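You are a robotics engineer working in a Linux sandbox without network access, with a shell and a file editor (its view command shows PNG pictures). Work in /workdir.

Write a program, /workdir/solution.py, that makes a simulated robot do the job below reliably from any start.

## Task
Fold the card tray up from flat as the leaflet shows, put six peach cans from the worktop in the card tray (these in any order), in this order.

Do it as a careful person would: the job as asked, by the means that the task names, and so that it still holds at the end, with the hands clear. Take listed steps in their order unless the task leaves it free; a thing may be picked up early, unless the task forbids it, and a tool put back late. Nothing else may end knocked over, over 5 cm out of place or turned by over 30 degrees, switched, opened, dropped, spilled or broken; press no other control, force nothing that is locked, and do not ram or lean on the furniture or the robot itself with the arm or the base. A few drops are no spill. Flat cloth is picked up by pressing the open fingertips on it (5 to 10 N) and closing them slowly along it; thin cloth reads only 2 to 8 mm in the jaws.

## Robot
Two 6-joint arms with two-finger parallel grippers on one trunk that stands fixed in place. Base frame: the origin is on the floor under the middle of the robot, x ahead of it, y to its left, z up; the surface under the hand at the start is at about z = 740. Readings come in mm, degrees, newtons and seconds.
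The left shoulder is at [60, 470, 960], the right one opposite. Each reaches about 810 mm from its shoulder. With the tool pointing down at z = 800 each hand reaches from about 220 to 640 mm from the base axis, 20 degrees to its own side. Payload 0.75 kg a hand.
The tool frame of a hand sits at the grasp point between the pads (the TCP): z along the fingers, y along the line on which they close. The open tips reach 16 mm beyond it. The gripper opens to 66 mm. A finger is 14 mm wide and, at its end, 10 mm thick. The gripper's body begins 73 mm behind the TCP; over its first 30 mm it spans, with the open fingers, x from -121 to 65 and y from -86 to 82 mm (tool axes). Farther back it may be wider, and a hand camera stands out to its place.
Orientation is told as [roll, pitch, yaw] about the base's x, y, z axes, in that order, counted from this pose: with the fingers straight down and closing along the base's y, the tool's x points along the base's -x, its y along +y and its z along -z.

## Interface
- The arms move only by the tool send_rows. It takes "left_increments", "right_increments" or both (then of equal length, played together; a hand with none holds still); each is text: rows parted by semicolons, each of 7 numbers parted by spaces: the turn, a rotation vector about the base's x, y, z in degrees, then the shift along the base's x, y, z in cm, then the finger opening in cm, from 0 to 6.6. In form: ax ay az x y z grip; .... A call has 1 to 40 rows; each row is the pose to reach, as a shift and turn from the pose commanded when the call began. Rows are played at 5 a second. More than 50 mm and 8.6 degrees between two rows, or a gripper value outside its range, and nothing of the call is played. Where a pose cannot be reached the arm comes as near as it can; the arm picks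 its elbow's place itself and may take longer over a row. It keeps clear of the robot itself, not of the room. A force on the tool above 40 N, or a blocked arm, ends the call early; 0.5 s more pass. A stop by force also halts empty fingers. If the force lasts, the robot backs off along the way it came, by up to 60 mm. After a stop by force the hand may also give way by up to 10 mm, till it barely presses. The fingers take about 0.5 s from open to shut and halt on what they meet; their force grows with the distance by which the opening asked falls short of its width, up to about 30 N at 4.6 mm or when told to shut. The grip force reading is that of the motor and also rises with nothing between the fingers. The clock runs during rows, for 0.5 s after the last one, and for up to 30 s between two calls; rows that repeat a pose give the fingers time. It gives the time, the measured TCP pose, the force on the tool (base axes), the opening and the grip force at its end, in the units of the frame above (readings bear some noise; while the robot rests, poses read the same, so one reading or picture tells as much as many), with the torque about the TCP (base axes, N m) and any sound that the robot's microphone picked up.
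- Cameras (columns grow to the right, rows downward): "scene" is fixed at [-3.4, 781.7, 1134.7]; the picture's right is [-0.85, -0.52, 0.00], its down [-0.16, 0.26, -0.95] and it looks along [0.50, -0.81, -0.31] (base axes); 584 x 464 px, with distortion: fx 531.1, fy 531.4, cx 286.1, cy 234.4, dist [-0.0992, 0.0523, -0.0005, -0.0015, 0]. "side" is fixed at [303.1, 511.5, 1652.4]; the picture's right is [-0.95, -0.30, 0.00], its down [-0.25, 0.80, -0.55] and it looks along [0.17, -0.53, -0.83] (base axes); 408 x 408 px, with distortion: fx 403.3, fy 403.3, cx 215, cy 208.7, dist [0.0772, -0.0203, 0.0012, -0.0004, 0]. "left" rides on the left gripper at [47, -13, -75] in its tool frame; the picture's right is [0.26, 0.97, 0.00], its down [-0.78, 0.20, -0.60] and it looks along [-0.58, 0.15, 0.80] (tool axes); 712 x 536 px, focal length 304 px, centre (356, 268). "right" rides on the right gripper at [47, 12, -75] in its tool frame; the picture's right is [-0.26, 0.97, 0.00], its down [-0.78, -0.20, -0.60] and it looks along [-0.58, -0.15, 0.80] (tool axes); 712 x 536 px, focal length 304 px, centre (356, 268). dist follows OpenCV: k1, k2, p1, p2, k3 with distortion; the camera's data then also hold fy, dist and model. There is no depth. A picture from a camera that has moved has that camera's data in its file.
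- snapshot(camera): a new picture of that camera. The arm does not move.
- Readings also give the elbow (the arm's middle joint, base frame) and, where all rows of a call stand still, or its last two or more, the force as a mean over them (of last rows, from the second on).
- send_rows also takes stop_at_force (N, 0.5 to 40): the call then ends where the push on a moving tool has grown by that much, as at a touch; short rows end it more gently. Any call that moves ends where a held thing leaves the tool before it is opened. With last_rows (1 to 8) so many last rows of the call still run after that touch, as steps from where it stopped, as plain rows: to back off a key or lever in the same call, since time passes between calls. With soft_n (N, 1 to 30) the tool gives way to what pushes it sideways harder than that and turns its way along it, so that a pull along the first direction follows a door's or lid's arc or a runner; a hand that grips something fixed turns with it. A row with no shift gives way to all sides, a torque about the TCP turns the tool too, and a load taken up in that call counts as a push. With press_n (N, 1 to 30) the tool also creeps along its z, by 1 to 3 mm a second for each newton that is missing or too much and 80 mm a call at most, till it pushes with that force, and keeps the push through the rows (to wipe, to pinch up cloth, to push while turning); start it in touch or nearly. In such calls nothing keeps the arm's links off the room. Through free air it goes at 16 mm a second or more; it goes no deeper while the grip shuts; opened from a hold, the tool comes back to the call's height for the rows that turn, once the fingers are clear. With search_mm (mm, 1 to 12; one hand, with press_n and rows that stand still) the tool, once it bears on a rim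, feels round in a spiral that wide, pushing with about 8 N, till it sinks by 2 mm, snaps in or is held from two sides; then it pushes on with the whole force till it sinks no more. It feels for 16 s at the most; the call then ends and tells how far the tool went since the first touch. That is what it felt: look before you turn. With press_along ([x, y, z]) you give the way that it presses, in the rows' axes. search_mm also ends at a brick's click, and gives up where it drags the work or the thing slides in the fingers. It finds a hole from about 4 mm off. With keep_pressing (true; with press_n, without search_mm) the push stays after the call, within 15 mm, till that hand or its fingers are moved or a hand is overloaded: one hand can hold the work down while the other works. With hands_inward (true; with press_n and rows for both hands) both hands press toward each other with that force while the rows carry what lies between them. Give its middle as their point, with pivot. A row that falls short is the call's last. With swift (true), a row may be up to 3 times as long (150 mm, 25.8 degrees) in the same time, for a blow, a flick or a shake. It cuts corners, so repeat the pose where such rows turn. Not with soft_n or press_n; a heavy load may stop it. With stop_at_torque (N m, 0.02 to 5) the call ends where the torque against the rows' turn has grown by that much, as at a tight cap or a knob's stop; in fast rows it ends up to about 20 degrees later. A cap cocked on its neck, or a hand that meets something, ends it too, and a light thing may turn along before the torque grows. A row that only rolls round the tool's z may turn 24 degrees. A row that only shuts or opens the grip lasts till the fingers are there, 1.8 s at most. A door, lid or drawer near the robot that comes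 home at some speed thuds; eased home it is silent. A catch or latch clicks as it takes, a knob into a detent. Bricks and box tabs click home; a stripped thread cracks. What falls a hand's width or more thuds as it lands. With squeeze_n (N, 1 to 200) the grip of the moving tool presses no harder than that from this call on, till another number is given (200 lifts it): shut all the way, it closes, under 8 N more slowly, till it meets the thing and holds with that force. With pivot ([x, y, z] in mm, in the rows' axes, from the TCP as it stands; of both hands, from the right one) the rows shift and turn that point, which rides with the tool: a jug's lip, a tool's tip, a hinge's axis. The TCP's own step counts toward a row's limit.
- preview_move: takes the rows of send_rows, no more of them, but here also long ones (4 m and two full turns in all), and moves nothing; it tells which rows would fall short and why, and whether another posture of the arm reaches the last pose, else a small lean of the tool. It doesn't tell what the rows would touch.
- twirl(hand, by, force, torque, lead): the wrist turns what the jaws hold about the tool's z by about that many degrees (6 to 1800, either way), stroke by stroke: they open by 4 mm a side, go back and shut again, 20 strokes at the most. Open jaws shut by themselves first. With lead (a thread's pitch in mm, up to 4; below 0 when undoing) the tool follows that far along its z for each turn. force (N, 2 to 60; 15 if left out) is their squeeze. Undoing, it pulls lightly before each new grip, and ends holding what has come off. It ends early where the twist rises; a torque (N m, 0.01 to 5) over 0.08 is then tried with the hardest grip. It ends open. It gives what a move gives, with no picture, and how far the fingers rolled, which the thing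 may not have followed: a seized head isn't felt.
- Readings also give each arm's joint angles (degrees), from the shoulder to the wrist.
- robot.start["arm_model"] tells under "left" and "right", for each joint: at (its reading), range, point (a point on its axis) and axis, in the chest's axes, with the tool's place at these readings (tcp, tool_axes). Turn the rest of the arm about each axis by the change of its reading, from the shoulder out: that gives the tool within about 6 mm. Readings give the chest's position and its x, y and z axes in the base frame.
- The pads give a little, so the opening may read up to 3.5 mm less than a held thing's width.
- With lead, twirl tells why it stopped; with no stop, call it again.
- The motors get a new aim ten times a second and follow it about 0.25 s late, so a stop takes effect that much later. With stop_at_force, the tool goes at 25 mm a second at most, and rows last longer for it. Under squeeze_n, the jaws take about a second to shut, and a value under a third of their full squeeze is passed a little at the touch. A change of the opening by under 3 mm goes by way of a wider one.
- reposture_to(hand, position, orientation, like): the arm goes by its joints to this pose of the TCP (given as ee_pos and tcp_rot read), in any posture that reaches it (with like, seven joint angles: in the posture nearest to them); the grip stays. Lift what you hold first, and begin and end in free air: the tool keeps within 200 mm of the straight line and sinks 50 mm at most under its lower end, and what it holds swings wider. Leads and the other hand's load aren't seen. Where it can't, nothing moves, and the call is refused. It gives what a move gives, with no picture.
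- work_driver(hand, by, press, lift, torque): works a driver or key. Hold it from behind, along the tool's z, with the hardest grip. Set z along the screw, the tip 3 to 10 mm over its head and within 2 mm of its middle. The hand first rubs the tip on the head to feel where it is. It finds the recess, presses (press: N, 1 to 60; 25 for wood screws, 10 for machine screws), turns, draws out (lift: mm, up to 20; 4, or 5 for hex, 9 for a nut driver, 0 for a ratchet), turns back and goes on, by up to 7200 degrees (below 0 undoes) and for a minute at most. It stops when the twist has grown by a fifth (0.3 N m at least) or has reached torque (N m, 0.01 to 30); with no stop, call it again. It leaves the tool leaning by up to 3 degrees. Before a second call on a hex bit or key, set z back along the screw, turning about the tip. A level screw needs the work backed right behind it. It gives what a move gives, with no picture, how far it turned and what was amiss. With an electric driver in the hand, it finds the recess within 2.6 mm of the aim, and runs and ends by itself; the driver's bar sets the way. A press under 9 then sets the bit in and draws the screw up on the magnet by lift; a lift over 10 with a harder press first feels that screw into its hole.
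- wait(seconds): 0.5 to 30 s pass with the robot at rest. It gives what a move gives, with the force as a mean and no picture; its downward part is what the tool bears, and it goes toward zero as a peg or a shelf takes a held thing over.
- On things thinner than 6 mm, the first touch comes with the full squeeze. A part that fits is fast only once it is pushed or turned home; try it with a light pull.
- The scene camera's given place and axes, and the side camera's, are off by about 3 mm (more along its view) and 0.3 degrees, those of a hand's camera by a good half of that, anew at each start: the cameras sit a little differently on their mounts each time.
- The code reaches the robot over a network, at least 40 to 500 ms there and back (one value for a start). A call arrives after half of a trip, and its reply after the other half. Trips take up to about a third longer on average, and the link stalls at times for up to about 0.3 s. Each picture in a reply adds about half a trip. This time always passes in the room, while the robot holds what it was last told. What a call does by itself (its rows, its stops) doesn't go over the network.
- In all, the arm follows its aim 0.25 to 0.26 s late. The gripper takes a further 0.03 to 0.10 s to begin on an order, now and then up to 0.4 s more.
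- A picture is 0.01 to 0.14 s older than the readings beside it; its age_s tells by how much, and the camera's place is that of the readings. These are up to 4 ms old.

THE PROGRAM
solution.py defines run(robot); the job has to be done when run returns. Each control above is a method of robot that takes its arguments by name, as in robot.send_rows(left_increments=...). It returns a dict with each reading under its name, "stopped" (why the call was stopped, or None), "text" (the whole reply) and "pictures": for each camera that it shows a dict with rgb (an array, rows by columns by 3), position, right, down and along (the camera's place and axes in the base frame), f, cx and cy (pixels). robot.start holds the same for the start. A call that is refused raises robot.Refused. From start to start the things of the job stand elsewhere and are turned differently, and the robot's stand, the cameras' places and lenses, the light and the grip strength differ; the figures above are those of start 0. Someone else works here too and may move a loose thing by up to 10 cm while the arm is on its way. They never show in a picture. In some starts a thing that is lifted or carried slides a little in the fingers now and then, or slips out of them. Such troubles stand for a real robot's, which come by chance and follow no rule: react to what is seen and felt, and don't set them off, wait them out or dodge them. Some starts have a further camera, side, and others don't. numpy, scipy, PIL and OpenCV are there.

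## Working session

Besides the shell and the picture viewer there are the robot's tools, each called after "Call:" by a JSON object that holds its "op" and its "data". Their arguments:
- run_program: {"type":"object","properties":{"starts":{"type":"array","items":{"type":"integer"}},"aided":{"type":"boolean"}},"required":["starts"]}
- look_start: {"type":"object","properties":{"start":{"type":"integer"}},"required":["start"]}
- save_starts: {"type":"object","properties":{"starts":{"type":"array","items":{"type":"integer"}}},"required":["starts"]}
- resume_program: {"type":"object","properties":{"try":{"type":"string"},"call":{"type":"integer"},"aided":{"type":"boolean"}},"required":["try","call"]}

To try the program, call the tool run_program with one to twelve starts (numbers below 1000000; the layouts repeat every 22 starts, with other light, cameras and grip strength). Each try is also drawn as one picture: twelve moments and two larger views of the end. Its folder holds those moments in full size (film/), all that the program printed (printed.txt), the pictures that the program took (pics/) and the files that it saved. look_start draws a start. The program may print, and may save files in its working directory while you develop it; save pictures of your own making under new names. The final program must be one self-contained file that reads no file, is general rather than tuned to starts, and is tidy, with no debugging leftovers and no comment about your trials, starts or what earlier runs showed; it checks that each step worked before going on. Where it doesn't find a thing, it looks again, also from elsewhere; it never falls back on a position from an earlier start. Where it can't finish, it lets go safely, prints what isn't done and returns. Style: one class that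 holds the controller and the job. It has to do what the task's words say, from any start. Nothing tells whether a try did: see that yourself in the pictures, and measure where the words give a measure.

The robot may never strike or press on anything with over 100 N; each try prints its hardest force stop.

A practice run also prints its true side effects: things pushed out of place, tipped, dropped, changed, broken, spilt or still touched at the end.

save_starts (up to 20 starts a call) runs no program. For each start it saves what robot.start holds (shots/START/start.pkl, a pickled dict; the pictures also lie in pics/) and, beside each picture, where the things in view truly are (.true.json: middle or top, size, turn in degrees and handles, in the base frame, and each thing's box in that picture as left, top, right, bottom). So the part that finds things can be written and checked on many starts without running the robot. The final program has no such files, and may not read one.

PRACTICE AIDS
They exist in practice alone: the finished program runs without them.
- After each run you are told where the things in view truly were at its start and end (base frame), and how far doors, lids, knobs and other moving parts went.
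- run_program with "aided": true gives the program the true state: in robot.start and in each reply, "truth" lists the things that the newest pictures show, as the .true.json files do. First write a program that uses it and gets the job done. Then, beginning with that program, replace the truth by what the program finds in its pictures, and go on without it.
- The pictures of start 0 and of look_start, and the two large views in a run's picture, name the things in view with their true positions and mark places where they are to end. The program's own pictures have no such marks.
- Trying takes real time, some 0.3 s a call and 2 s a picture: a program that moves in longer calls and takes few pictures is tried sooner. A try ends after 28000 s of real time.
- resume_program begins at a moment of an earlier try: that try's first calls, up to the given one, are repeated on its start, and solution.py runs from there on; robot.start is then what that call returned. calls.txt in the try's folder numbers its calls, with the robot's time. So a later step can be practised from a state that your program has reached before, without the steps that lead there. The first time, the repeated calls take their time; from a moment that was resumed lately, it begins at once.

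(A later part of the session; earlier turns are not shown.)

```bash
cd /workdir; cat src/a_head.py
```

```text
"""Fold a card tray up from its flat blank and put six cans in it.

The arms are soft and their readings are off, so one estimate is kept of the errors of arms and cameras, the place of
the tray and the angle of each crease; every picture of the card's edges refines it. The job is a loop: look, choose
the step that the state of the tray calls for, do it. A step that has not worked is thereby due again.

Units are millimetres, degrees and newtons. In the tray's frame x runs across it, away from the robot, and y along it,
to the left. k (1 or -1) names a long wall by the sign of its x, s an end or a hand by the sign of its y.
"""

from collections import Counter, namedtuple
from contextlib import suppress
from itertools import pairwise, product

import cv2
import numpy as np
from scipy.ndimage import map_coordinates
from scipy.spatial.transform import Rotation

SIDE = {"left": 1, "right": -1}
HAND = {1: "left", -1: "right"}
MOST_TRIES = 14  # of any one kind of step

# Arm: waist, shoulder, elbow, forearm roll, wrist pitch, wrist roll.
Q_LOW = np.array([-175.0, -104, 2, -175, -105, -175])
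Q_HIGH = np.array([175.0, 70, 178, 175, 126, 175])
FRICTION = np.array([0.17, 1.2, 0.45, 0.1, 0.25, 0.1])  # degrees by which a joint trails
SAG = np.array([0, 1.285, 0.59, 4.5, 2.5, 0])  # degrees per metre of weighted lever
STIFFNESS = np.array([2.7, 4.2, 4.0, 1.2, 2.2, 0.5])  # N m per degree
TOOL_DOWN = np.diag([-1.0, 1, -1])
WRIST_TO_TOOL = np.array([[0, 0, 1.0], [0, 1, 0], [-1, 0, 0]])
TIP = np.array([0, 0, 15.0])  # middle of the shut fingertips, tool frame
TIP_HALF_WIDTH, TIP_THICKNESS = 5.3, 7.0
FINGER_OUTLINE = np.array([[13.18, 14.31, -10.3], [9.25, -0.31, 14.56], [-0.67, -0.6, 13.9], [-12.81, 2.77, -19.74]])

# The blank as it lies flat, with the origin under its middle.
CARD = 3.0
WALL_X, WALL_EDGE = 76.5, 129.5
EAR_Y, END_Y, TOP_Y, INNER_Y, INNER_EDGE = 110.0, 113.3, 166.6, 173.3, 224.4
END_PARTS = ("outer", "top", "inner")
END_SHAPES = [(0, 0), (15, 0), (35, 15), (55, 55), (90, 50), (90, 90)]  # angles of the top and the inner crease

# The cans, and their places in the tray.
CAN_RADIUS, CAN_HEIGHT, CARRY_HEIGHT = 26.5, 90.0, 115.0
CAN_WEIGHT = np.array([0, 0, 2.0])
SLOTS = [(x, y) for y in (0, 66, -66) for x in (37, -37)]

# Kinds of pixel, their hues (red against green, green against blue), and what each says for card or can.
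GREY, WOOD, ORANGE, PINK, RED, WHITE = range(6)
HUES = np.float32([(0, 0), (0.08, 0.13), (0.24, 0.14), (0.19, -0.01), (0.35, 0.01)])
CARD_EVIDENCE = np.float32([0, -1, 0, 0.3, 1, -0.7])
CAN_EVIDENCE = np.float32([0, -1, 1, 0, 0, 0])
CELL = 3.0
GRID = np.dstack(np.meshgrid(np.arange(120, 900, CELL), np.arange(-600, 600, CELL), indexing="ij"))

# Indices into the vector of unknowns.
ARM = {"left": 0, "right": 17}  # joint offsets 6, stand 5, camera mount 6
SCENE, SHAKE, TRAY, FOLDS = 34, 40, 46, 52  # scene camera 6, error of one picture 6, tray 6, creases
PLACE = TRAY + np.array([0, 1, 5])  # x, y and yaw of the tray

Row = namedtuple("Row", "p axes grip push")  # TCP, tool axes, opening, force to exert
NO_PUSH = np.zeros(3)


class Interrupted(Exception):
    """A step was broken off; it may be tried again."""


class Unfinished(Exception):
    """The job cannot be finished."""


# ---------------------------------------------------------------------- geometry

def turn(axis, degrees):
    c, s = np.cos(np.radians(degrees)), np.sin(np.radians(degrees))
    return np.array({"x": [[1, 0, 0], [0, c, -s], [0, s, c]],
                     "y": [[c, 0, s], [0, 1, 0], [-s, 0, c]],
                     "z": [[c, -s, 0], [s, c, 0], [0, 0, 1]]}[axis])


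def to_vector(matrix):
    return np.degrees(Rotation.from_matrix(matrix).as_rotvec())


def to_matrix(vector):
    return Rotation.from_rotvec(np.radians(vector)).as_matrix()


def from_angles(angles):
    return turn("z", angles[2]) @ turn("y", angles[1]) @ turn("x", angles[0]) @ TOOL_DOWN


def unit(v):
    return v / np.linalg.norm(v, axis=-1, keepdims=True)


def wrap(degrees):
    return (degrees + 180) % 360 - 180


def square_grid(reach, cell):
    steps = np.arange(-int(reach / cell), int(reach / cell) + 1) * cell
    return np.dstack(np.meshgrid(steps, steps, indexing="ij"))


def raised(row, height):
    """The same row that much higher, and with no force."""
    return row._replace(p=row.p + [0, 0, height], push=NO_PUSH)


def between(a, b, t):
    """The row that lies the fraction t of the way from a to b; it has b's opening."""
    axes = to_matrix(to_vector(b.axes @ a.axes.T) * t) @ a.axes
    return Row(a.p + (b.p - a.p) * t, axes, b.grip, a.push + (b.push - a.push) * t)


def rows_needed(a, b, step, swing):
    sizes = (np.linalg.norm(b.p - a.p) / step, np.linalg.norm(to_vector(b.axes @ a.axes.T)) / swing,
             np.linalg.norm(b.push - a.push) / 8, 0.5)
    return int(np.ceil(max(sizes) - 1e-6))


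def line(start, stops, step=20.0, swing=5.0):
    """Rows along straight lines from a start through stops."""
    rows = []
    for a, b in pairwise([start, *stops]):
        count = rows_needed(a, b, step, swing)
        rows += [between(a, b, (i + 1) / count) for i in range(count)]
    return rows


def padded(rows, count):
    return rows + rows[-1:] * (count - len(rows))


# ---------------------------------------------------------------------- the arms

def shoulder(hand):
    return np.array([60.0, 470 * SIDE[hand], 960])


def bearing(hand, point):
    return np.degrees(np.arctan2(*(point - shoulder(hand))[1::-1]))


def links(hand, q):
    """Axes of the upper arm, the forearm, the rolled forearm and the wrist."""
    s = SIDE[hand]
    upper = turn("z", -s * q[0]) @ turn("y", q[1])
    fore = upper @ turn("y", q[2] - 90)
    rolled = fore @ turn("x", -s * q[3])
    return upper, fore, rolled, rolled @ turn("y", q[4]) @ turn("x", -s * q[5])


def forward(hand, q):
    """The tool's place and axes at these joint angles."""
    upper, fore, _, wrist = links(hand, q)
    p = shoulder(hand) + upper @ [60, 0, 300] + 300 * fore[:, 0] + 199.7 * wrist[:, 0]
    return p, wrist @ WRIST_TO_TOOL


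def inverse(hand, p, axes, near=None):
    """Joint angles for a tool pose, or None if it lies beyond reach."""
    s, upper, crook = SIDE[hand], np.hypot(60, 300), np.degrees(np.arctan2(60, 300))
    w = p - 199.7 * axes[:, 2] - shoulder(hand)
    cos = (w @ w - upper ** 2 - 300 ** 2) / (2 * upper * 300)
    if abs(cos) > 1:
        return None
    bend = np.arccos(cos)
    lean = np.arctan2(np.hypot(w[0], w[1]), w[2]) - np.arctan2(300 * np.sin(bend), upper + 300 * cos)
    q = [-s * np.degrees(np.arctan2(w[1], w[0])), np.degrees(lean) - crook, np.degrees(bend) + crook]
    m = (turn("z", -s * q[0]) @ turn("y", q[1] + q[2] - 90)).T @ axes @ WRIST_TO_TOOL.T
    a, b, c = np.degrees([np.arctan2(m[1, 0], -m[2, 0]), np.arccos(np.clip(m[0, 0], -1, 1)),
                          np.arctan2(m[0, 1], m[0, 2])])
    both = [np.array(q + [-s * a, b, -s * c]), np.array(q + [wrap(180 - s * a), -b, wrap(180 - s * c)])]
    return both[0] if near is None else min(both, key=lambda one: np.abs(one - near).sum())


def joint_room(q):
    """Degrees left to the nearest joint limit or to a stretched elbow."""
    return -99 if q is None else min((q - Q_LOW).min(), (Q_HIGH - q).min(), q[2] - 22)


def sag(hand, q):
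    """Degrees by which the joints yield to the arm's weight."""
    upper, fore, rolled, wrist = links(hand, q)
    elbow, arm, tool = upper @ [60, 0, 300], 300 * fore[:, 0], 100 * wrist[:, 0]
    levers = np.array([0 * arm, 3 * elbow + 2 * arm + tool, 2 * arm + tool, tool, tool, 0 * arm])
    about = np.array([upper[:, 1]] * 3 + [-SIDE[hand] * fore[:, 0]] + [rolled[:, 1]] * 2)
    return SAG * (np.cross(levers, [0, 0, -1e-3]) * about).sum(1)


def give(hand, q, push):
    """Degrees by which the joints yield when the fingertips push with this force."""
    p, axes = forward(hand, q)
    moved = [forward(hand, q + d) for d in np.eye(6) * 0.01]
    return np.array([(b + a @ TIP - p - axes @ TIP) @ push for b, a in moved]) / np.radians(10) / STIFFNESS


def hand_balls(row):
    """Middles and radii of balls that cover a gripper in this pose."""
    fingers = [(0, s * (row.grip / 2 + 3.5 + 0.29 * d), 15 - d, 5 + 0.2 * d)
               for s in (1, -1) for d in (4, 15, 28, 43, 60, 78)]
    rail = [(0, y, -90, 23) for y in (-63, -32, 0, 32, 63)]
    body = [(42, 0, -85, 32), (-96, 0, -110, 32), (-55, 0, -112, 26), (0, 0, -130, 42), (0, 0, -185, 42)]
    balls = np.array(fingers + rail + body)
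    return row.p + balls[:, :3] @ row.axes.T, balls[:, 3]


def gap_between(one, other):
    """How near two grippers come to each other."""
    (a, size_a), (b, size_b) = hand_balls(one), hand_balls(other)
    return (np.linalg.norm(a[:, None] - b, axis=2) - size_a[:, None] - size_b).min()


def gap_to_cans(row, feet):
    """How near a gripper comes to cans that stand at these points."""
    middles, sizes = hand_balls(row)
    d = middles[:, None] - np.reshape(feet, (-1, 3))
    out, up = np.hypot(d[..., 0], d[..., 1]) - CAN_RADIUS, d[..., 2] - CAN_HEIGHT
    gaps = np.hypot(np.maximum(out, 0), np.maximum(up, 0)) + np.minimum(np.maximum(out, up), 0)
    return (gaps - sizes[:, None]).min(initial=999)


# ---------------------------------------------------------------------- the card

def make_panels():
    """name: (parent, point on the crease, crease axis, outline, numbers of the cut edges), all as lying flat."""
    def mirrored(half, flip):
        return np.array(half + [np.multiply(p, flip) for p in half[::-1]], float)

    base = mirrored([(WALL_X, -END_Y), (WALL_X, END_Y)], [-1, 1])
    wall = mirrored([(WALL_X, EAR_Y), (WALL_EDGE, EAR_Y)], [1, -1])
    ear = np.array([(127.5, EAR_Y), (124.3, 157.7), (111.7, 182.5), (83.5, 182.5), (79.5, 178.5), (79.5, EAR_Y)])
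    outer = mirrored([(78, END_Y), (78, TOP_Y)], [-1, 1])
    top = mirrored([(74, TOP_Y), (74, INNER_Y)], [-1, 1])
    inner = mirrored([(74, INNER_Y), (70.9, INNER_EDGE), (55.5, INNER_EDGE), (53.5, 227.3), (27.5, 227.3),
                      (25.5, INNER_EDGE)], [-1, 1])
    panels = {("base",): (None, None, None, base, [])}
    for k in (1, -1):
        panels["wall", k] = (("base",), [k * WALL_X, 0], [0, -k, 0], wall * [k, 1], [1])
    for s in (1, -1):
        for k in (1, -1):
            panels["ear", k, s] = (("wall", k), [0, s * EAR_Y], [s, 0, 0], ear * [k, s], [0, 1, 2, 4])
        panels["outer", s] = (("base",), [0, s * END_Y], [s, 0, 0], outer * [1, s], [0, 2])
        panels["top", s] = (("outer", s), [0, s * TOP_Y], [s, 0, 0], top * [1, s], [])
        panels["inner", s] = (("top", s), [0, s * INNER_Y], [s, 0, 0], inner * [1, s], [0, 1, 5, 9, 10])
    return panels


def make_edge_points(panels):
    """Points along cut edges and creases: panel number, place, outward direction, face, and whether on a crease."""
    found = []
    for number, (name, (_, _, _, outline, cuts)) in enumerate(panels.items()):
        creases = [1, 3] if name[0] in ("base", "top") else []
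        for i, face in product(cuts + creases, (1, -1)):
            a, b = outline[i], outline[(i + 1) % len(outline)]
            length, way = np.linalg.norm(b - a), unit(b - a)
            out = np.array([way[1], -way[0]])
            out *= np.sign(out @ (a - outline.mean(0)))
            found += [(number, *(a + way * t), 0, *out, 0, face, i in creases)
                      for t in np.linspace(3, length - 3, int(length / 4))]
    found = np.array(found)
    return found[:, 0].astype(int), found[:, 1:4], found[:, 4:7], found[:, 7], found[:, 8] > 0


PANELS = make_panels()
FOLD = {name: FOLDS + i for i, name in enumerate(list(PANELS)[1:])}
FIRST_CORNERS = np.cumsum([len(panel[3]) for panel in PANELS.values()])[:-1]
EDGE_PANEL, EDGE_POINT, EDGE_OUT, EDGE_FACE, ON_CREASE = make_edge_points(PANELS)


def place_panels(x):
    """For each panel the axes and the origin that carry its flat middle plane into the room."""
    axes = to_matrix([x[TRAY + 3], x[TRAY + 4], 0]) @ turn("z", x[TRAY + 5])
    placed = {("base",): (axes, x[TRAY:TRAY + 3] + axes[:, 2] * CARD / 2)}
    for name, index in FOLD.items():
        parent, point, axis = PANELS[name][:3]
        (axes, origin), point = placed[parent], np.array([*point, 0.0])
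        fold = turn("x", axis[0] * x[index]) if axis[0] else turn("y", axis[1] * x[index])
        placed[name] = (axes @ fold, origin + axes @ (point - fold @ point))
    return placed


def place_edges(placed):
    """The edge points in the room, and the axes of the panel that each lies on."""
    axes, origins = (np.array(part)[EDGE_PANEL] for part in zip(*placed.values()))
    return np.einsum("nij,nj->ni", axes, EDGE_POINT) + origins, axes


def on_flap(s, outer, top, inner, length):
    """A point on the outside of an end's inner wall, that far from its crease; the way along it and into it."""
    def way(angle):
        return np.array([0, s * np.cos(np.radians(angle)), np.sin(np.radians(angle))])

    along, into = way(outer + top + inner), way(outer + top + inner + 90)
    crease = [0, s * END_Y, CARD / 2] + (TOP_Y - END_Y) * way(outer) + (INNER_Y - TOP_Y) * way(outer + top)
    return crease + length * along - CARD / 2 * into, along, into


def stance(hand, lean=0.0, tilt=0.0, twist=0.0):
    """Tool axes in the tray's frame.

    The jaws close along the tray, or with a twist of 90 across it; the wrist leans to its own end and tilts to x.
    """
    return turn("y", tilt) @ turn("x", -SIDE[hand] * lean) @ turn("z", -SIDE[hand] * twist) @ TOOL_DOWN


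def round_can(foot, heading, lean, grip=66.0, axis=(0, 0, 1)):
    """The row that has the pads round the upper part of a can; axis runs from its foot to its lid."""
    axes = turn("z", heading) @ turn("y", -lean) @ TOOL_DOWN
    return Row(foot + 62 * np.array(axis) - 9 * axes[:, 2], axes, grip, NO_PUSH)


# ---------------------------------------------------------------------- pictures

def given_camera(pic):
    return np.asarray(pic["position"], float), np.column_stack([pic["right"], pic["down"], pic["along"]])


def project(pic, camera, points):
    d = (points - camera[0]) @ camera[1]
    depth = np.maximum(d[..., 2], 1)
    u, v = d[..., 0] / depth, d[..., 1] / depth
    if "dist" in pic:
        k1, k2, p1, p2, k3 = pic["dist"]
        r = np.minimum(u * u + v * v, 1)
        grow = 1 + r * (k1 + r * (k2 + r * k3))
        u, v = u * grow + 2 * p1 * u * v + p2 * (r + 2 * u * u), v * grow + p1 * (r + 2 * v * v) + 2 * p2 * u * v
    return np.stack([pic["f"] * u + pic["cx"] - 0.5, pic.get("fy", pic["f"]) * v + pic["cy"] - 0.5], -1)


def pixel_slopes(pic, camera, points, normal):
    """How far each point's pixel goes along its normal for a millimetre along x, y and z."""
    pixels = project(pic, camera, points)
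    return 100 * np.column_stack([((project(pic, camera, points + d) - pixels) * normal).sum(1)
                                  for d in np.eye(3) * 0.01])


def sample(image, pixels, outside=np.nan):
    return map_coordinates(image, [pixels[..., 1], pixels[..., 0]], order=1, cval=outside)


def mean_over(image, weights):
    """The weighted mean round each cell of an image."""
    return cv2.filter2D(image, -1, np.float32(weights / weights.sum()))


def find_edges(pic, pixels, normal, reach):
    """How far along each normal the red of the card ends, and whether it does."""
    far = np.ceil(reach.max())
    t = np.arange(-far - 4, far + 4.01, 0.5)
    spots = pixels[:, None] + normal[:, None] * t[:, None]
    red, light = sample(pic["red"], spots), sample(pic["light"], spots, 0)
    drop, off = red[:, 6:-10] - red[:, 10:-6], np.abs(t[8:-8]) / reach[:, None]
    clean = (red[:, 2:-14] > 0.28) & (np.minimum(red[:, 16:], red[:, 12:-4]) < 0.24) & (light[:, 16:] > 45)
    drop = np.where(clean & np.isfinite(drop) & (off <= 1), drop, 0)
    best = np.clip((np.minimum(drop, 0.3) * (1 - 0.5 * off)).argmax(1), 1, drop.shape[1] - 2)
    a, b, c = (drop[np.arange(len(drop)), best + i] for i in (-1, 0, 1))
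    return t[8:-8][best] + 0.5 * np.clip((a - c) / (2 * (a - 2 * b + c) - 1e-9), -1, 1), b > 0.05


class TrayJob:
    """Moves the arms, keeps the estimate, folds the tray and fills it."""

    def __init__(self, robot):
        self.robot = robot
        self.reading = robot.start
        self.commanded = {h: self.read_pose(h) for h in SIDE}  # as the robot was told
        self.aim = {h: Row(*self.read_pose(h), 66.0, NO_PUSH) for h in SIDE}  # as the hand is meant to be
        self.driven = {h: self.read_joints(h) for h in SIDE}
        self.heading = {h: np.zeros(6) for h in SIDE}  # which way each joint last went

        self.mount = {}
        for hand in SIDE:
            (place, lens), (p, axes) = given_camera(robot.start["pictures"][hand]), self.read_pose(hand)
            self.mount[hand] = (axes.T @ (place - p), axes.T @ lens)
        arm = [1.5] * 6 + [2.5] * 3 + [0.3] * 2 + [1.7] * 3 + [0.2] * 3
        scene, shake, tray = [4.0] * 3 + [0.35] * 3, [1] * 6, [10, 10, 1, 0.05, 0.05, 3]
        self.cov = np.diag(np.square(arm + arm + scene + shake + tray + [0.1] * len(FOLD)))
        self.x = np.zeros(len(self.cov))
        self.x[TRAY + 2] = 740

        self.table_edge, self.bare_spots = None, []
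        self.cans, self.fallen = [], None
        self.taken = None  # the row in which the last can was gripped
        self.cracked, self.locked = set(), set()  # ends
        self.clicks = 0
        self.drags = self.misses = 0  # drags of the card, and failed tries at a can, in a row
        self.tries = Counter()
```

```bash
cd /workdir; cat src/b_move.py; cat src/c_see.py
```

```text
    # ------------------------------------------------------------------ moving

    def read_pose(self, hand):
        return np.array(self.reading[hand + "_ee_pos"], float), from_angles(self.reading[hand + "_tcp_rot"])

    def read_joints(self, hand, pose=None):
        rough = np.delete(np.array(self.reading[hand + "_joint angles"], float), 2)
        q = inverse(hand, *(pose or self.read_pose(hand)), near=rough)
        return rough if q is None else q

    def opening(self, hand):
        return self.reading[hand + "_grip_width"]

    def true_tool(self, hand, q, x=None):
        """Where the tool really is when the joints read q."""
        error = (self.x if x is None else x)[ARM[hand]:]
        p, axes = forward(hand, q + error[:6])
        tilt = to_matrix([*error[9:11], 0])
        return shoulder(hand) + error[6:9] + tilt @ (p - shoulder(hand)), tilt @ axes

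    def joints_for(self, hand, row, near=None):
        """The joint readings at which the tool really has this row's pose."""
        error = self.x[ARM[hand]:]
        tilt = to_matrix([*error[9:11], 0])
        q = inverse(hand, shoulder(hand) + tilt.T @ (row.p - shoulder(hand) - error[6:9]), tilt.T @ row.axes, near)
        return None if q is None else q - error[:6]

    def reach(self, hand, row, near=None):
        q = self.joints_for(hand, row, near)
        if joint_room(q) < 0:
            raise Interrupted(f"the {hand} arm cannot reach {np.round(row.p)}")
        return q

    def comfort(self, hand, row):
        """Degrees that the arm keeps in this pose from its limits and from a straight wrist."""
        q = self.joints_for(hand, row)
        return -99 if q is None else min(joint_room(q), q[4] - 10)

    def tool(self, hand):
        return self.true_tool(hand, self.read_joints(hand))

    def call(self, control, **arguments):
        """Use one of the robot's controls; keep its readings and count the clicks heard."""
        try:
            reply = getattr(self.robot, control)(**arguments)
        except self.robot.Refused as refusal:
            raise Interrupted(f"{control} was refused: {refusal}") from refusal
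        if "left_ee_pos" in reply:
            self.reading = reply
        self.clicks += sum(text.count("click") for text in reply["text"].splitlines() if text.startswith("heard"))
        return reply

    def take_up(self, hand, position, angles):
        """Send an arm to an absolute pose; from then on its commanded pose is known."""
        pose = (np.array(position, float), from_angles(angles))
        q = inverse(hand, *pose)
        if joint_room(q) < 0:
            raise Interrupted(f"the {hand} arm cannot reach {np.round(position)}")
        self.call("reposture_to", hand=hand, position=list(pose[0]), orientation=list(angles),
                  like=list(np.insert(q, 2, 0)))
        self.commanded[hand] = pose
        self.rest_aim(hand)

    def rest_aim(self, hand):
        self.aim[hand] = Row(*self.tool(hand), self.aim[hand].grip, NO_PUSH)
        self.driven[hand] = self.read_joints(hand)

    def swing(self, hand, start, goal):
        """Rows that take an arm from one pose to another evenly in its joints."""
        ends = self.reach(hand, start, self.read_joints(hand)), self.reach(hand, goal)
        poses = [self.true_tool(hand, q) for q in np.linspace(*ends, 9)]
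        size = max(max(np.linalg.norm(a[0] - b[0]) / 28, np.linalg.norm(to_vector(a[1] @ b[1].T)) / 7)
                   for a, b in pairwise(poses))
        return [Row(*self.true_tool(hand, q), goal.grip, NO_PUSH) for q in np.linspace(*ends, int(8 * size) + 2)[1:]]

    def commands_for(self, hand, rows):
        """Poses to command so that the soft, sticking joints follow the rows and exert their forces."""
        commands = []
        for row in rows:
            q = self.reach(hand, row, self.driven[hand])
            if row.push.any():
                q = q + give(hand, q, row.push)
            self.heading[hand] = np.clip(self.heading[hand] + (q - self.driven[hand]) / 0.08, -1, 1)
            if row.push[2] < -10:
                self.heading[hand][1] = 1
            self.driven[hand] = q
            commands.append(Row(*forward(hand, q + FRICTION * self.heading[hand] - sag(hand, q)), row.grip, NO_PUSH))
        return commands

    def least_gap(self, paths):
        """How near the hands would come to each other."""
        both = [paths.get(h) or [self.aim[h]] for h in SIDE]
        return min(map(gap_between, *(padded(rows, max(map(len, both))) for rows in both)))

    def send(self, commands, **options):
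        """Make one call of send_rows."""
        texts = {}
        for hand, rows in commands.items():
            p, axes = self.commanded[hand]
            numbers = [[*to_vector(row.axes @ axes.T), *(row.p - p) / 10, row.grip / 10] for row in rows]
            texts[hand + "_increments"] = ";".join(" ".join(f"{v:.3f}" for v in row) for row in numbers)
        reply = self.call("send_rows", **texts, **options)
        for hand, rows in commands.items():
            self.commanded[hand] = rows[-1][:2]
        if reply["stopped"] or "out of reach" in reply["text"]:
            for hand in SIDE:
                q = self.read_joints(hand)
                self.commanded[hand] = forward(hand, q - sag(hand, q))
            raise Interrupted(reply["stopped"] or "a pose was out of reach")

    def play(self, paths, **options):
        """Play rows of one hand or of both together."""
        if self.least_gap(paths) < min(0, self.least_gap({}) - 1):
            raise Interrupted("the hands would meet")
        count = max(map(len, paths.values()))
        coarse = {h: self.commands_for(h, padded(rows, count)) for h, rows in paths.items()}
        fine = {h: [Row(*self.commanded[h], 0, NO_PUSH)] for h in paths}
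        for i in range(count):
            n = max(rows_needed(fine[h][-1], coarse[h][i], 48, 8.3) for h in paths)
            for hand, rows in fine.items():
                rows += [between(rows[-1], coarse[hand][i], (j + 1) / n) for j in range(n)]
        self.aim.update({h: rows[-1] for h, rows in paths.items()})
        for first in range(1, max(map(len, fine.values())), 40):
            self.send({h: rows[first:first + 40] for h, rows in fine.items()}, **options)

    def follow(self, paths, step=8.0, swing=3.0, hold=0, **options):
        """Take hands along straight lines through their stops, and hold the last one for some rows."""
        paths = {h: line(self.aim[h], stops, step, swing) for h, stops in paths.items()}
        self.play({h: padded(rows, len(rows) + hold) for h, rows in paths.items()}, **options)

    def at_least(self, row, height):
        """The row with no force, raised if need be to that height over the table."""
        return raised(row, max(self.x[TRAY + 2] + height - row.p[2], 0))

    def go(self, goals, clear=85.0):
        """Take hands straight up, over at a clear height and down to their goals; wide of each other if need be."""
        for wide in (0, 50, 120):
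            legs = {}
            for hand in SIDE if wide else goals:
                goal = goals.get(hand, self.aim[hand])
                up, over = self.at_least(self.aim[hand], clear), self.at_least(goal, clear)
                out, back = (row._replace(p=row.p + [0, SIDE[hand] * wide, 0.5 * wide]) for row in (up, over))
                legs[hand] = (line(self.aim[hand], [up, out] if wide else [up]), self.swing(hand, out, back),
                              line(back, [over, goal] if wide else [goal]))
            counts = [max(map(len, leg)) for leg in zip(*legs.values())]
            paths = {h: sum(map(padded, parts, counts), []) for h, parts in legs.items()}
            if self.least_gap(paths) > 8:
                break
        self.play(paths)

    def recover(self):
        """After a broken-off step: let go of the card, lift the hands, and take up their commanded poses anew."""
        for hand in SIDE:
            self.rest_aim(hand)
        for hand in sorted(SIDE, key=lambda h: -self.aim[h].p[2]):
            row = self.aim[hand]._replace(grip=0 if self.has_can(hand) else np.clip(self.opening(hand), 30, 66))
            try:
                self.follow({hand: [row] * 3 + [self.at_least(row, 140)]}, 15, squeeze_n=200)
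            except Interrupted:
                self.rest_aim(hand)
        for hand in SIDE:
            with suppress(Interrupted):
                self.take_up(hand, self.read_pose(hand)[0] + [0, 0, 20], self.reading[hand + "_tcp_rot"])

    # ------------------------------------------------------------------ the estimate

    def angle(self, *name):
        return self.x[FOLD[name]]

    def end_angles(self, s):
        return [self.angle(part, s) for part in END_PARTS]

    def tray_axes(self):
        return turn("z", self.x[TRAY + 5])

    def on_tray(self, x, y, z):
        """A point given in the tray's frame, in the room."""
        return self.x[TRAY:TRAY + 3] + self.tray_axes() @ [x, y, z]

    def in_tray(self, points):
        offsets = (points[..., :2] - self.x[TRAY:TRAY + 2]) @ self.tray_axes()[:2, :2]
        return np.all(np.abs(offsets) < [WALL_X - 15, EAR_Y - 20], axis=-1)

    def loosen(self, indices, spread):
        self.cov[indices, indices] += np.square(spread)

    def believe(self, indices, values, spread):
        self.x[indices], self.cov[indices], self.cov[:, indices] = values, 0, 0
        self.loosen(indices, spread)

    def expect(self, folds=(), shift=3.0, spin=1.5):
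        """After handling, the tray may have moved a little; folds gives creases their likely angle and its spread."""
        self.loosen(PLACE, [shift, shift, spin])
        for name, (angle, spread) in dict(folds).items():
            self.believe([FOLD[name]], angle, spread)

    def expect_end(self, s, angles, spreads):
        self.expect({(part, s): pair for part, pair in zip(END_PARTS, zip(angles, spreads))})

    # ------------------------------------------------------------------ seeing

    def prepare(self, name, pic):
        """Add to a picture what the fits need: brightness, colour free of the camera's cast, and each pixel's kind."""
        rgb = cv2.GaussianBlur(pic["rgb"].astype(np.float32), (0, 0), 0.7)
        light, hue = rgb.max(-1), (rgb[..., :2] - rgb[..., 1:]) / (rgb[..., :2] + rgb[..., 1:] + 20)
        hue -= np.median(hue[np.abs(hue).sum(-1) < 0.12], axis=0)
        kind = np.linalg.norm(hue[:, :, None] - HUES, axis=3).argmin(2).astype(np.uint8)
        kind[(kind == GREY) & (light > 1.05 * np.median(np.append(light[kind == WOOD], 100)))] = WHITE
        pic = dict(pic, name=name, light=light, red=hue[..., 0], colour=np.clip(hue.sum(-1) / 0.16, 0, 1), kind=kind)
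        if name in SIDE:
            place, lens = given_camera(pic)
            axes = lens @ self.mount[name][1].T
            pic["joints"] = self.read_joints(name, (place - axes @ self.mount[name][0], axes))
        return pic

    def picture(self, name):
        return self.prepare(name, self.call("snapshot", camera=name)["pictures"][name])

    def camera_on_tool(self, hand, x):
        error = x[ARM[hand] + 11:]
        return self.mount[hand][0] + error[:3], to_matrix(error[3:6]) @ self.mount[hand][1]

    def camera(self, pic, x=None):
        """The true place and axes of the camera that took a picture."""
        x, name = self.x if x is None else x, pic["name"]
        if name in SIDE:
            p, axes = self.true_tool(name, pic["joints"], x)
            offset, lens = self.camera_on_tool(name, x)
            place, lens = p + axes @ offset, axes @ lens
        else:
            place, lens = given_camera(pic)
            place, lens = place + x[SCENE:SCENE + 3], to_matrix(x[SCENE + 3:SCENE + 6]) @ lens
        return place + x[SHAKE:SHAKE + 3], to_matrix(x[SHAKE + 3:SHAKE + 6]) @ lens

    def fit_fingers(self, pic):
        """Find how a hand's camera sits on its mount from the outline of the open fingers."""
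        hand, points, ways = pic["name"], [], []
        for s in (1, -1):
            for a, b in pairwise(FINGER_OUTLINE * [1, s, 1] + [0, s * 33, 0]):
                points += [a + (b - a) * t for t in np.linspace(0.15, 0.85, 10)]
                ways += [s * unit(b - a)] * 10
        points, ways, x = np.array(points), np.array(ways), self.x.copy()
        free = ARM[hand] + 11 + np.arange(3)
        for reach in (16, 12, 8, 5, 3):
            camera = self.camera_on_tool(hand, x)
            pixels = project(pic, camera, points)
            normal = unit(project(pic, camera, points + ways) - pixels)[:, ::-1] * [-1, 1]
            t = np.arange(-reach - 1, reach + 1.01, 0.25)
            light = sample(pic["light"], pixels[:, None] + normal[:, None] * t[:, None], 0)
            rise = (light[:, 8:] - light[:, :-8]) * (light[:, :-8] < 70)
            miss, good = t[4:-4][rise.argmax(1)], rise.max(1) > 10
            slopes, step = -pixel_slopes(pic, camera, points, normal), np.zeros(3)
            for _ in range(8):
                weight = good / (1 + ((miss - slopes @ step) / max(0.5, reach / 4)) ** 2)
                step = np.linalg.solve(slopes.T @ (slopes * weight[:, None]) + np.eye(3) * 0.3,
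                                       slopes.T @ (weight * miss) - 0.3 * x[free])
            x[free] += step
        if weight.mean() > 0.4:
            gain = self.cov[:, free] @ np.linalg.inv(self.cov[np.ix_(free, free)] + np.eye(3) * 0.35 ** 2)
            self.x += gain @ (x[free] - self.x[free])
            self.cov -= gain @ self.cov[free]

    @staticmethod
    def card_edges(pic, x, camera):
        """The model's edges as a camera sees them: points in the room, pixels, outward normals, and which show."""
        placed = place_panels(x)
        points, axes = place_edges(placed)
        out = np.einsum("nij,nj->ni", axes, EDGE_OUT)
        way, rays = np.cross(axes[:, :, 2], out), unit(points - camera[0])
        face, rim = axes[:, :, 2] * EDGE_FACE[:, None], unit(np.cross(way, rays)) * EDGE_FACE[:, None]
        facing, onto_cut = (rays * face).sum(1) < -0.12, (rays * out).sum(1) < -0.7
        points = points + np.where(ON_CREASE[:, None], rim, face) * CARD / 2
        out = np.where(ON_CREASE[:, None], rim, np.where(facing[:, None], out, -face))
        pixels = project(pic, camera, points)
        along = project(pic, camera, points + way) - pixels
        normal = along[:, ::-1] * [-1, 1] / (np.linalg.norm(along, axis=1)[:, None] + 1e-9)
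        normal *= np.sign(((project(pic, camera, points + out) - pixels) * normal).sum(1))[:, None]
        seen = (ON_CREASE | facing | onto_cut & (EDGE_FACE > 0)) & (rays @ camera[1][:, 2] > 0.3)
        for (number, name), beyond in product(enumerate(PANELS), (0.5, 5)):
            (axes, origin), outline = placed[name], PANELS[name][3]
            start, ray = (camera[0] - origin) @ axes, (points + beyond * ON_CREASE[:, None] * out - camera[0]) @ axes
            t = -start[2] / (ray[:, 2] + 1e-9)
            hit = start[:2] + ray[:, :2] * t[:, None]
            inside = ((hit > outline.min(0) - 0.5) & (hit < outline.max(0) + 0.5)).all(1) & (t > 0)
            seen &= ~(inside & (ON_CREASE | ((1 - t) * np.abs(ray[:, 2]) > 1) & (EDGE_PANEL != number)))
        return points, pixels, normal, seen

    def edge_slopes(self, pic, x, camera, points, normal):
        """How each unknown shifts each edge point along its normal, in pixels."""
        pull = pixel_slopes(pic, camera, points, normal)
        spin = np.radians(np.cross(points - camera[0], pull))
        slopes = np.zeros((len(points), len(x)))
        first, count = (ARM[pic["name"]], 17) if pic["name"] in SIDE else (SCENE, 6)
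        for i in [*range(first, first + count), *range(SHAKE, SHAKE + 6)]:
            moved = self.camera(pic, x + 0.01 * (np.arange(len(x)) == i))
            slopes[:, i] = -100 * (pull @ (moved[0] - camera[0]) + spin @ to_vector(moved[1] @ camera[1].T))
        slopes[:, TRAY:TRAY + 3] = pull
        slopes[:, TRAY + 3:TRAY + 6] = np.radians(np.cross(points - x[TRAY:TRAY + 3], pull))
        placed = place_panels(x)
        for number, name in enumerate(PANELS):
            own = EDGE_PANEL == number
            while name in FOLD:
                (parent, point, axis), (axes, origin) = PANELS[name][:3], placed[name]
                levers = points[own] - origin - axes @ [*point, 0]
                slopes[own, FOLD[name]] = np.radians(np.cross(levers, pull[own])) @ (axes @ axis)
                name = parent
        return slopes

    def fit_card(self, pic):
        """Update all unknowns from the card's edges in a picture; returns how many edge points were found."""
        self.believe(np.arange(SHAKE, SHAKE + 6), 0, [0.4] * 3 + [0.1] * 3 if pic["name"] in SIDE else 0.01)
        x, prior = self.x.copy(), np.linalg.inv(self.cov)
        height, width = pic["red"].shape
        for scale in (1, 0.7, 0.45, 0.25, 0.12, 0.05, 0, 0):
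            camera = self.camera(pic, x)
            points, pixels, normal, seen = self.card_edges(pic, x, camera)
            seen &= ((pixels > 4) & (pixels < [width - 5, height - 5])).all(1)
            if seen.sum() < 8:
                return 0
            slopes = self.edge_slopes(pic, x, camera, points, normal)[seen]
            doubt = np.sqrt(np.einsum("ni,ij,nj->n", slopes, self.cov, slopes))
            reach = 3 + scale * np.minimum(2.5 * doubt, 70)
            miss, good = find_edges(pic, pixels[seen], normal[seen], reach)
            step, noise = np.zeros(len(x)), reach / 4
            for slack in (3, 1, 1, 1, 1):
                weight = good / (1 + ((miss - slopes @ step) / (slack * noise)) ** 2) ** 2 / (1.5 * noise) ** 2
                information = prior + slopes.T @ (slopes * weight[:, None])
                step = np.linalg.solve(information, slopes.T @ (weight * miss) + prior @ (self.x - x))
            x += step
        found = int((good & (np.abs(miss) < 1.5)).sum())
        if found < 8:
            return 0
        self.x, self.cov = x, np.linalg.inv(information)
        return found

    def from_above(self, pic, layer, height=0.0, grid=GRID):
        """One layer of a picture, redrawn as if all that it shows lay at that height over the table."""
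        camera, points = self.camera(pic), np.dstack([grid, np.full(grid.shape[:2], self.x[TRAY + 2] + height)])
        pixels = project(pic, camera, points).astype(np.float32)
        pixels[unit(points - camera[0]) @ camera[1][:, 2] < (0.5 if pic["name"] in SIDE else 0.75)] = -9
        return cv2.remap(np.float32(layer), pixels[..., 0], pixels[..., 1], cv2.INTER_LINEAR)

    @staticmethod
    def outline_score(views, x):
        """How much red, less how much else, the card would cover in these views."""
        corners = np.vstack([origin + PANELS[name][3] @ axes[:, :2].T
                             for name, (axes, origin) in place_panels(x).items()])
        score = 0
        for place, evidence in views:
            stretch = (place[2] - x[TRAY + 2]) / np.maximum(place[2] - corners[:, 2], 15)
            cells = (place[:2] + (corners[:, :2] - place[:2]) * stretch[:, None] - GRID[0, 0]) * 16 / CELL
            covered = np.zeros(evidence.shape, np.uint8)
            for polygon in np.split(np.int32(cells[:, ::-1]), FIRST_CORNERS):
                cv2.fillPoly(covered, [polygon], 1, shift=4)
            score += evidence[covered > 0].sum()
        return score * CELL ** 2 / 100 / len(views)

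    def fit_outline(self, pics, anywhere, creases):
        """Match the card's outline with the red in the pictures; where it is not as believed, start afresh."""
        views = [(self.camera(pic)[0], self.from_above(pic, CARD_EVIDENCE[pic["kind"]])) for pic in pics]
        folds = np.array(list(FOLD.values()))

        def merit(x):
            return self.outline_score(views, x) - 0.6 * np.sqrt(np.abs(x - self.x)[folds]).sum()

        def best(x, indices, values):
            tried = np.tile(x, (len(values) + 1, 1))
            tried[1:, indices] = np.reshape(values, (len(values), -1))
            return max(tried, key=merit)

        def settle(x, steps):
            for step in steps:
                x = best(x, PLACE, x[PLACE] + step * np.array([*product((-1, 0, 1), (-1, 0, 1), (-0.4, 0, 0.4))]))
            return x

        x = settle(self.x, (4, 2))
        if anywhere:
            x = best(x, PLACE, [*product(range(270, 660, 35), range(-210, 211, 35), range(-80, 81, 16))])
        for steps in ((24, 24, 16, 16, 8, 8, 4, 2), (4, 2, 1)):
            x = settle(x, steps)
            for name, i in FOLD.items() if creases else ():
                if name[0] == "wall":
                    x = best(x, [i], range(0, 111, 5))
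                elif name[0] == "ear":
                    x = best(x, [i], range(-45, 91, 15))
                elif name[0] == "outer":
                    x = best(x, [i, i + 1, i + 2], [(a, *b) for a in range(0, 91, 15) for b in END_SHAPES])
                    for j in (i, i + 1, i + 2):
                        x = best(x, [j], np.maximum(x[j] + np.array([-10, -5, 5, 10]), 0))
        x = settle(x, (2, 1))
        if self.outline_score(views, x) > self.outline_score(views, self.x) + 5:
            off = np.abs(x - self.x)
            if np.any(off[PLACE] > [7, 7, 3]):
                self.believe(PLACE, x[PLACE], [12, 12, 3])
            self.believe(folds[off[folds] > 9], x[folds[off[folds] > 9]], 7)

    def locate(self, *hands, anywhere=False):
        """Look at the card with the scene camera and these hands; returns the pictures if they show it."""
        pics = [self.picture(name) for name in ("scene", *hands)]
        self.fit_outline(pics, anywhere, creases=self.tries["crack_wall"] and not self.tries["pack_can"])
        return pics if sum(map(self.fit_card, pics[::-1])) > 30 else []

    def can_map(self, pics, grid=GRID):
        """For each cell, how well the pictures show a silver lid and how well an orange body under it."""
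        r = np.linalg.norm(square_grid(33, grid[1, 0, 0] - grid[0, 0, 0]), axis=2)
        outside, inside = (np.clip(1 - np.abs(r - radius) / 3.5, 0, 1) for radius in (27.5, 20.5))
        colour = sum(self.from_above(pic, pic["colour"] - 0.5, CAN_HEIGHT, grid) for pic in pics)
        orange = sum(self.from_above(pic, CAN_EVIDENCE[pic["kind"]], z, grid) for pic in pics for z in (25, 55))
        return mean_over(colour, outside) - mean_over(colour, inside), mean_over(orange, r < 20) / 2

    def find_cans(self, pics):
        """The feet of the upright cans in the pictures, the surest first. In the tray only the lids show."""
        lid, body = self.can_map(pics)
        score, found = np.where(self.in_tray(GRID), lid / 2, np.minimum(lid, 2 * body)), []
        while len(found) < len(SLOTS) and score.max() > 0.5:
            place = GRID[np.unravel_index(score.argmax(), score.shape)]
            found.append(np.append(place, self.x[TRAY + 2] + CARD * self.in_tray(place)))
            score[np.linalg.norm(GRID - place, axis=2) < 46] = 0
        return found

    def find_lid(self, hand, foot):
        """Look closely at a can that should stand under a hand; returns its foot."""
        offsets = square_grid(60, 1.0)
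        lid, _ = self.can_map([self.picture(hand)], foot[:2] + offsets)
        lid[np.linalg.norm(offsets, axis=2) > 22] = 0
        if lid.max() < 0.4:
            raise Interrupted("the can has moved")
        return foot + [*offsets[np.unravel_index(lid.argmax(), lid.shape)], 0]

    def find_fallen(self, pics, grid=GRID):
        """The middle of a can that lies on its side and the heading of its lid, or None.

        From above it is a pink patch with a dark red band near its foot; unlike a drawing it has no paper beside it.
        """
        wood, orange, pink, red, white = (sum(self.from_above(pic, pic["kind"] == kind, CAN_RADIUS, grid)
                                              for pic in pics) for kind in (WOOD, ORANGE, PINK, RED, WHITE))
        offsets, found = square_grid(70, grid[1, 0, 0] - grid[0, 0, 0]), []
        free = np.all([np.linalg.norm(grid - can[:2], axis=2) > 45 for can in self.cans if self.in_tray(can)], 0)
        for heading in range(0, 360, 5):
            def strip(low, high, width, axes=turn("z", heading)[:2, :2]):
                along, across = np.moveaxis(offsets @ axes, 2, 0)
                return (along > low) & (along < high) & (np.abs(across) < width)

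            score = mean_over(pink + orange / 2 - wood - red, strip(-25, 41, 27))
            score -= mean_over(pink + orange, strip(-50, 50, 36) & ~strip(-35, 41, 27))
            score -= mean_over(2 * white, strip(-45, 45, 50) & ~strip(-45, 45, 30))
            score += mean_over(red, strip(-35, -25, 27)) - mean_over(red, strip(-48, -38, 20))
            found.append((np.max(score * free), heading, np.unravel_index(np.argmax(score * free), score.shape)))
        score, heading, cell = max(found)
        self.note(f'fallen {score:.2f} {heading} {grid[cell]}')
        middle = np.append(grid[cell], self.x[TRAY + 2] + CAN_RADIUS)
        return (middle, heading) if score > 0.55 + 0.1 * len(pics) else None

    def find_bare_spots(self, pics):
        """Points of the worktop with nothing on or near them."""
        wood = np.max([self.from_above(pic, pic["kind"] == WOOD) for pic in pics], 0)
        bare = mean_over(wood, np.linalg.norm(square_grid(50, CELL), axis=2) < 50) > 0.98
        return [np.append(point, self.x[TRAY + 2]) for point in GRID[::10, ::10][bare[::10, ::10]]]

    def find_table_edge(self, pics):
        wood = np.max([self.from_above(pic, pic["kind"] == WOOD) for pic in pics], 0)
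        wood = wood[:, np.abs(GRID[0, :, 1]) < 400].mean(1)
        return GRID[(wood > 0.4 * wood.max()).argmax(), 0, 0]
```

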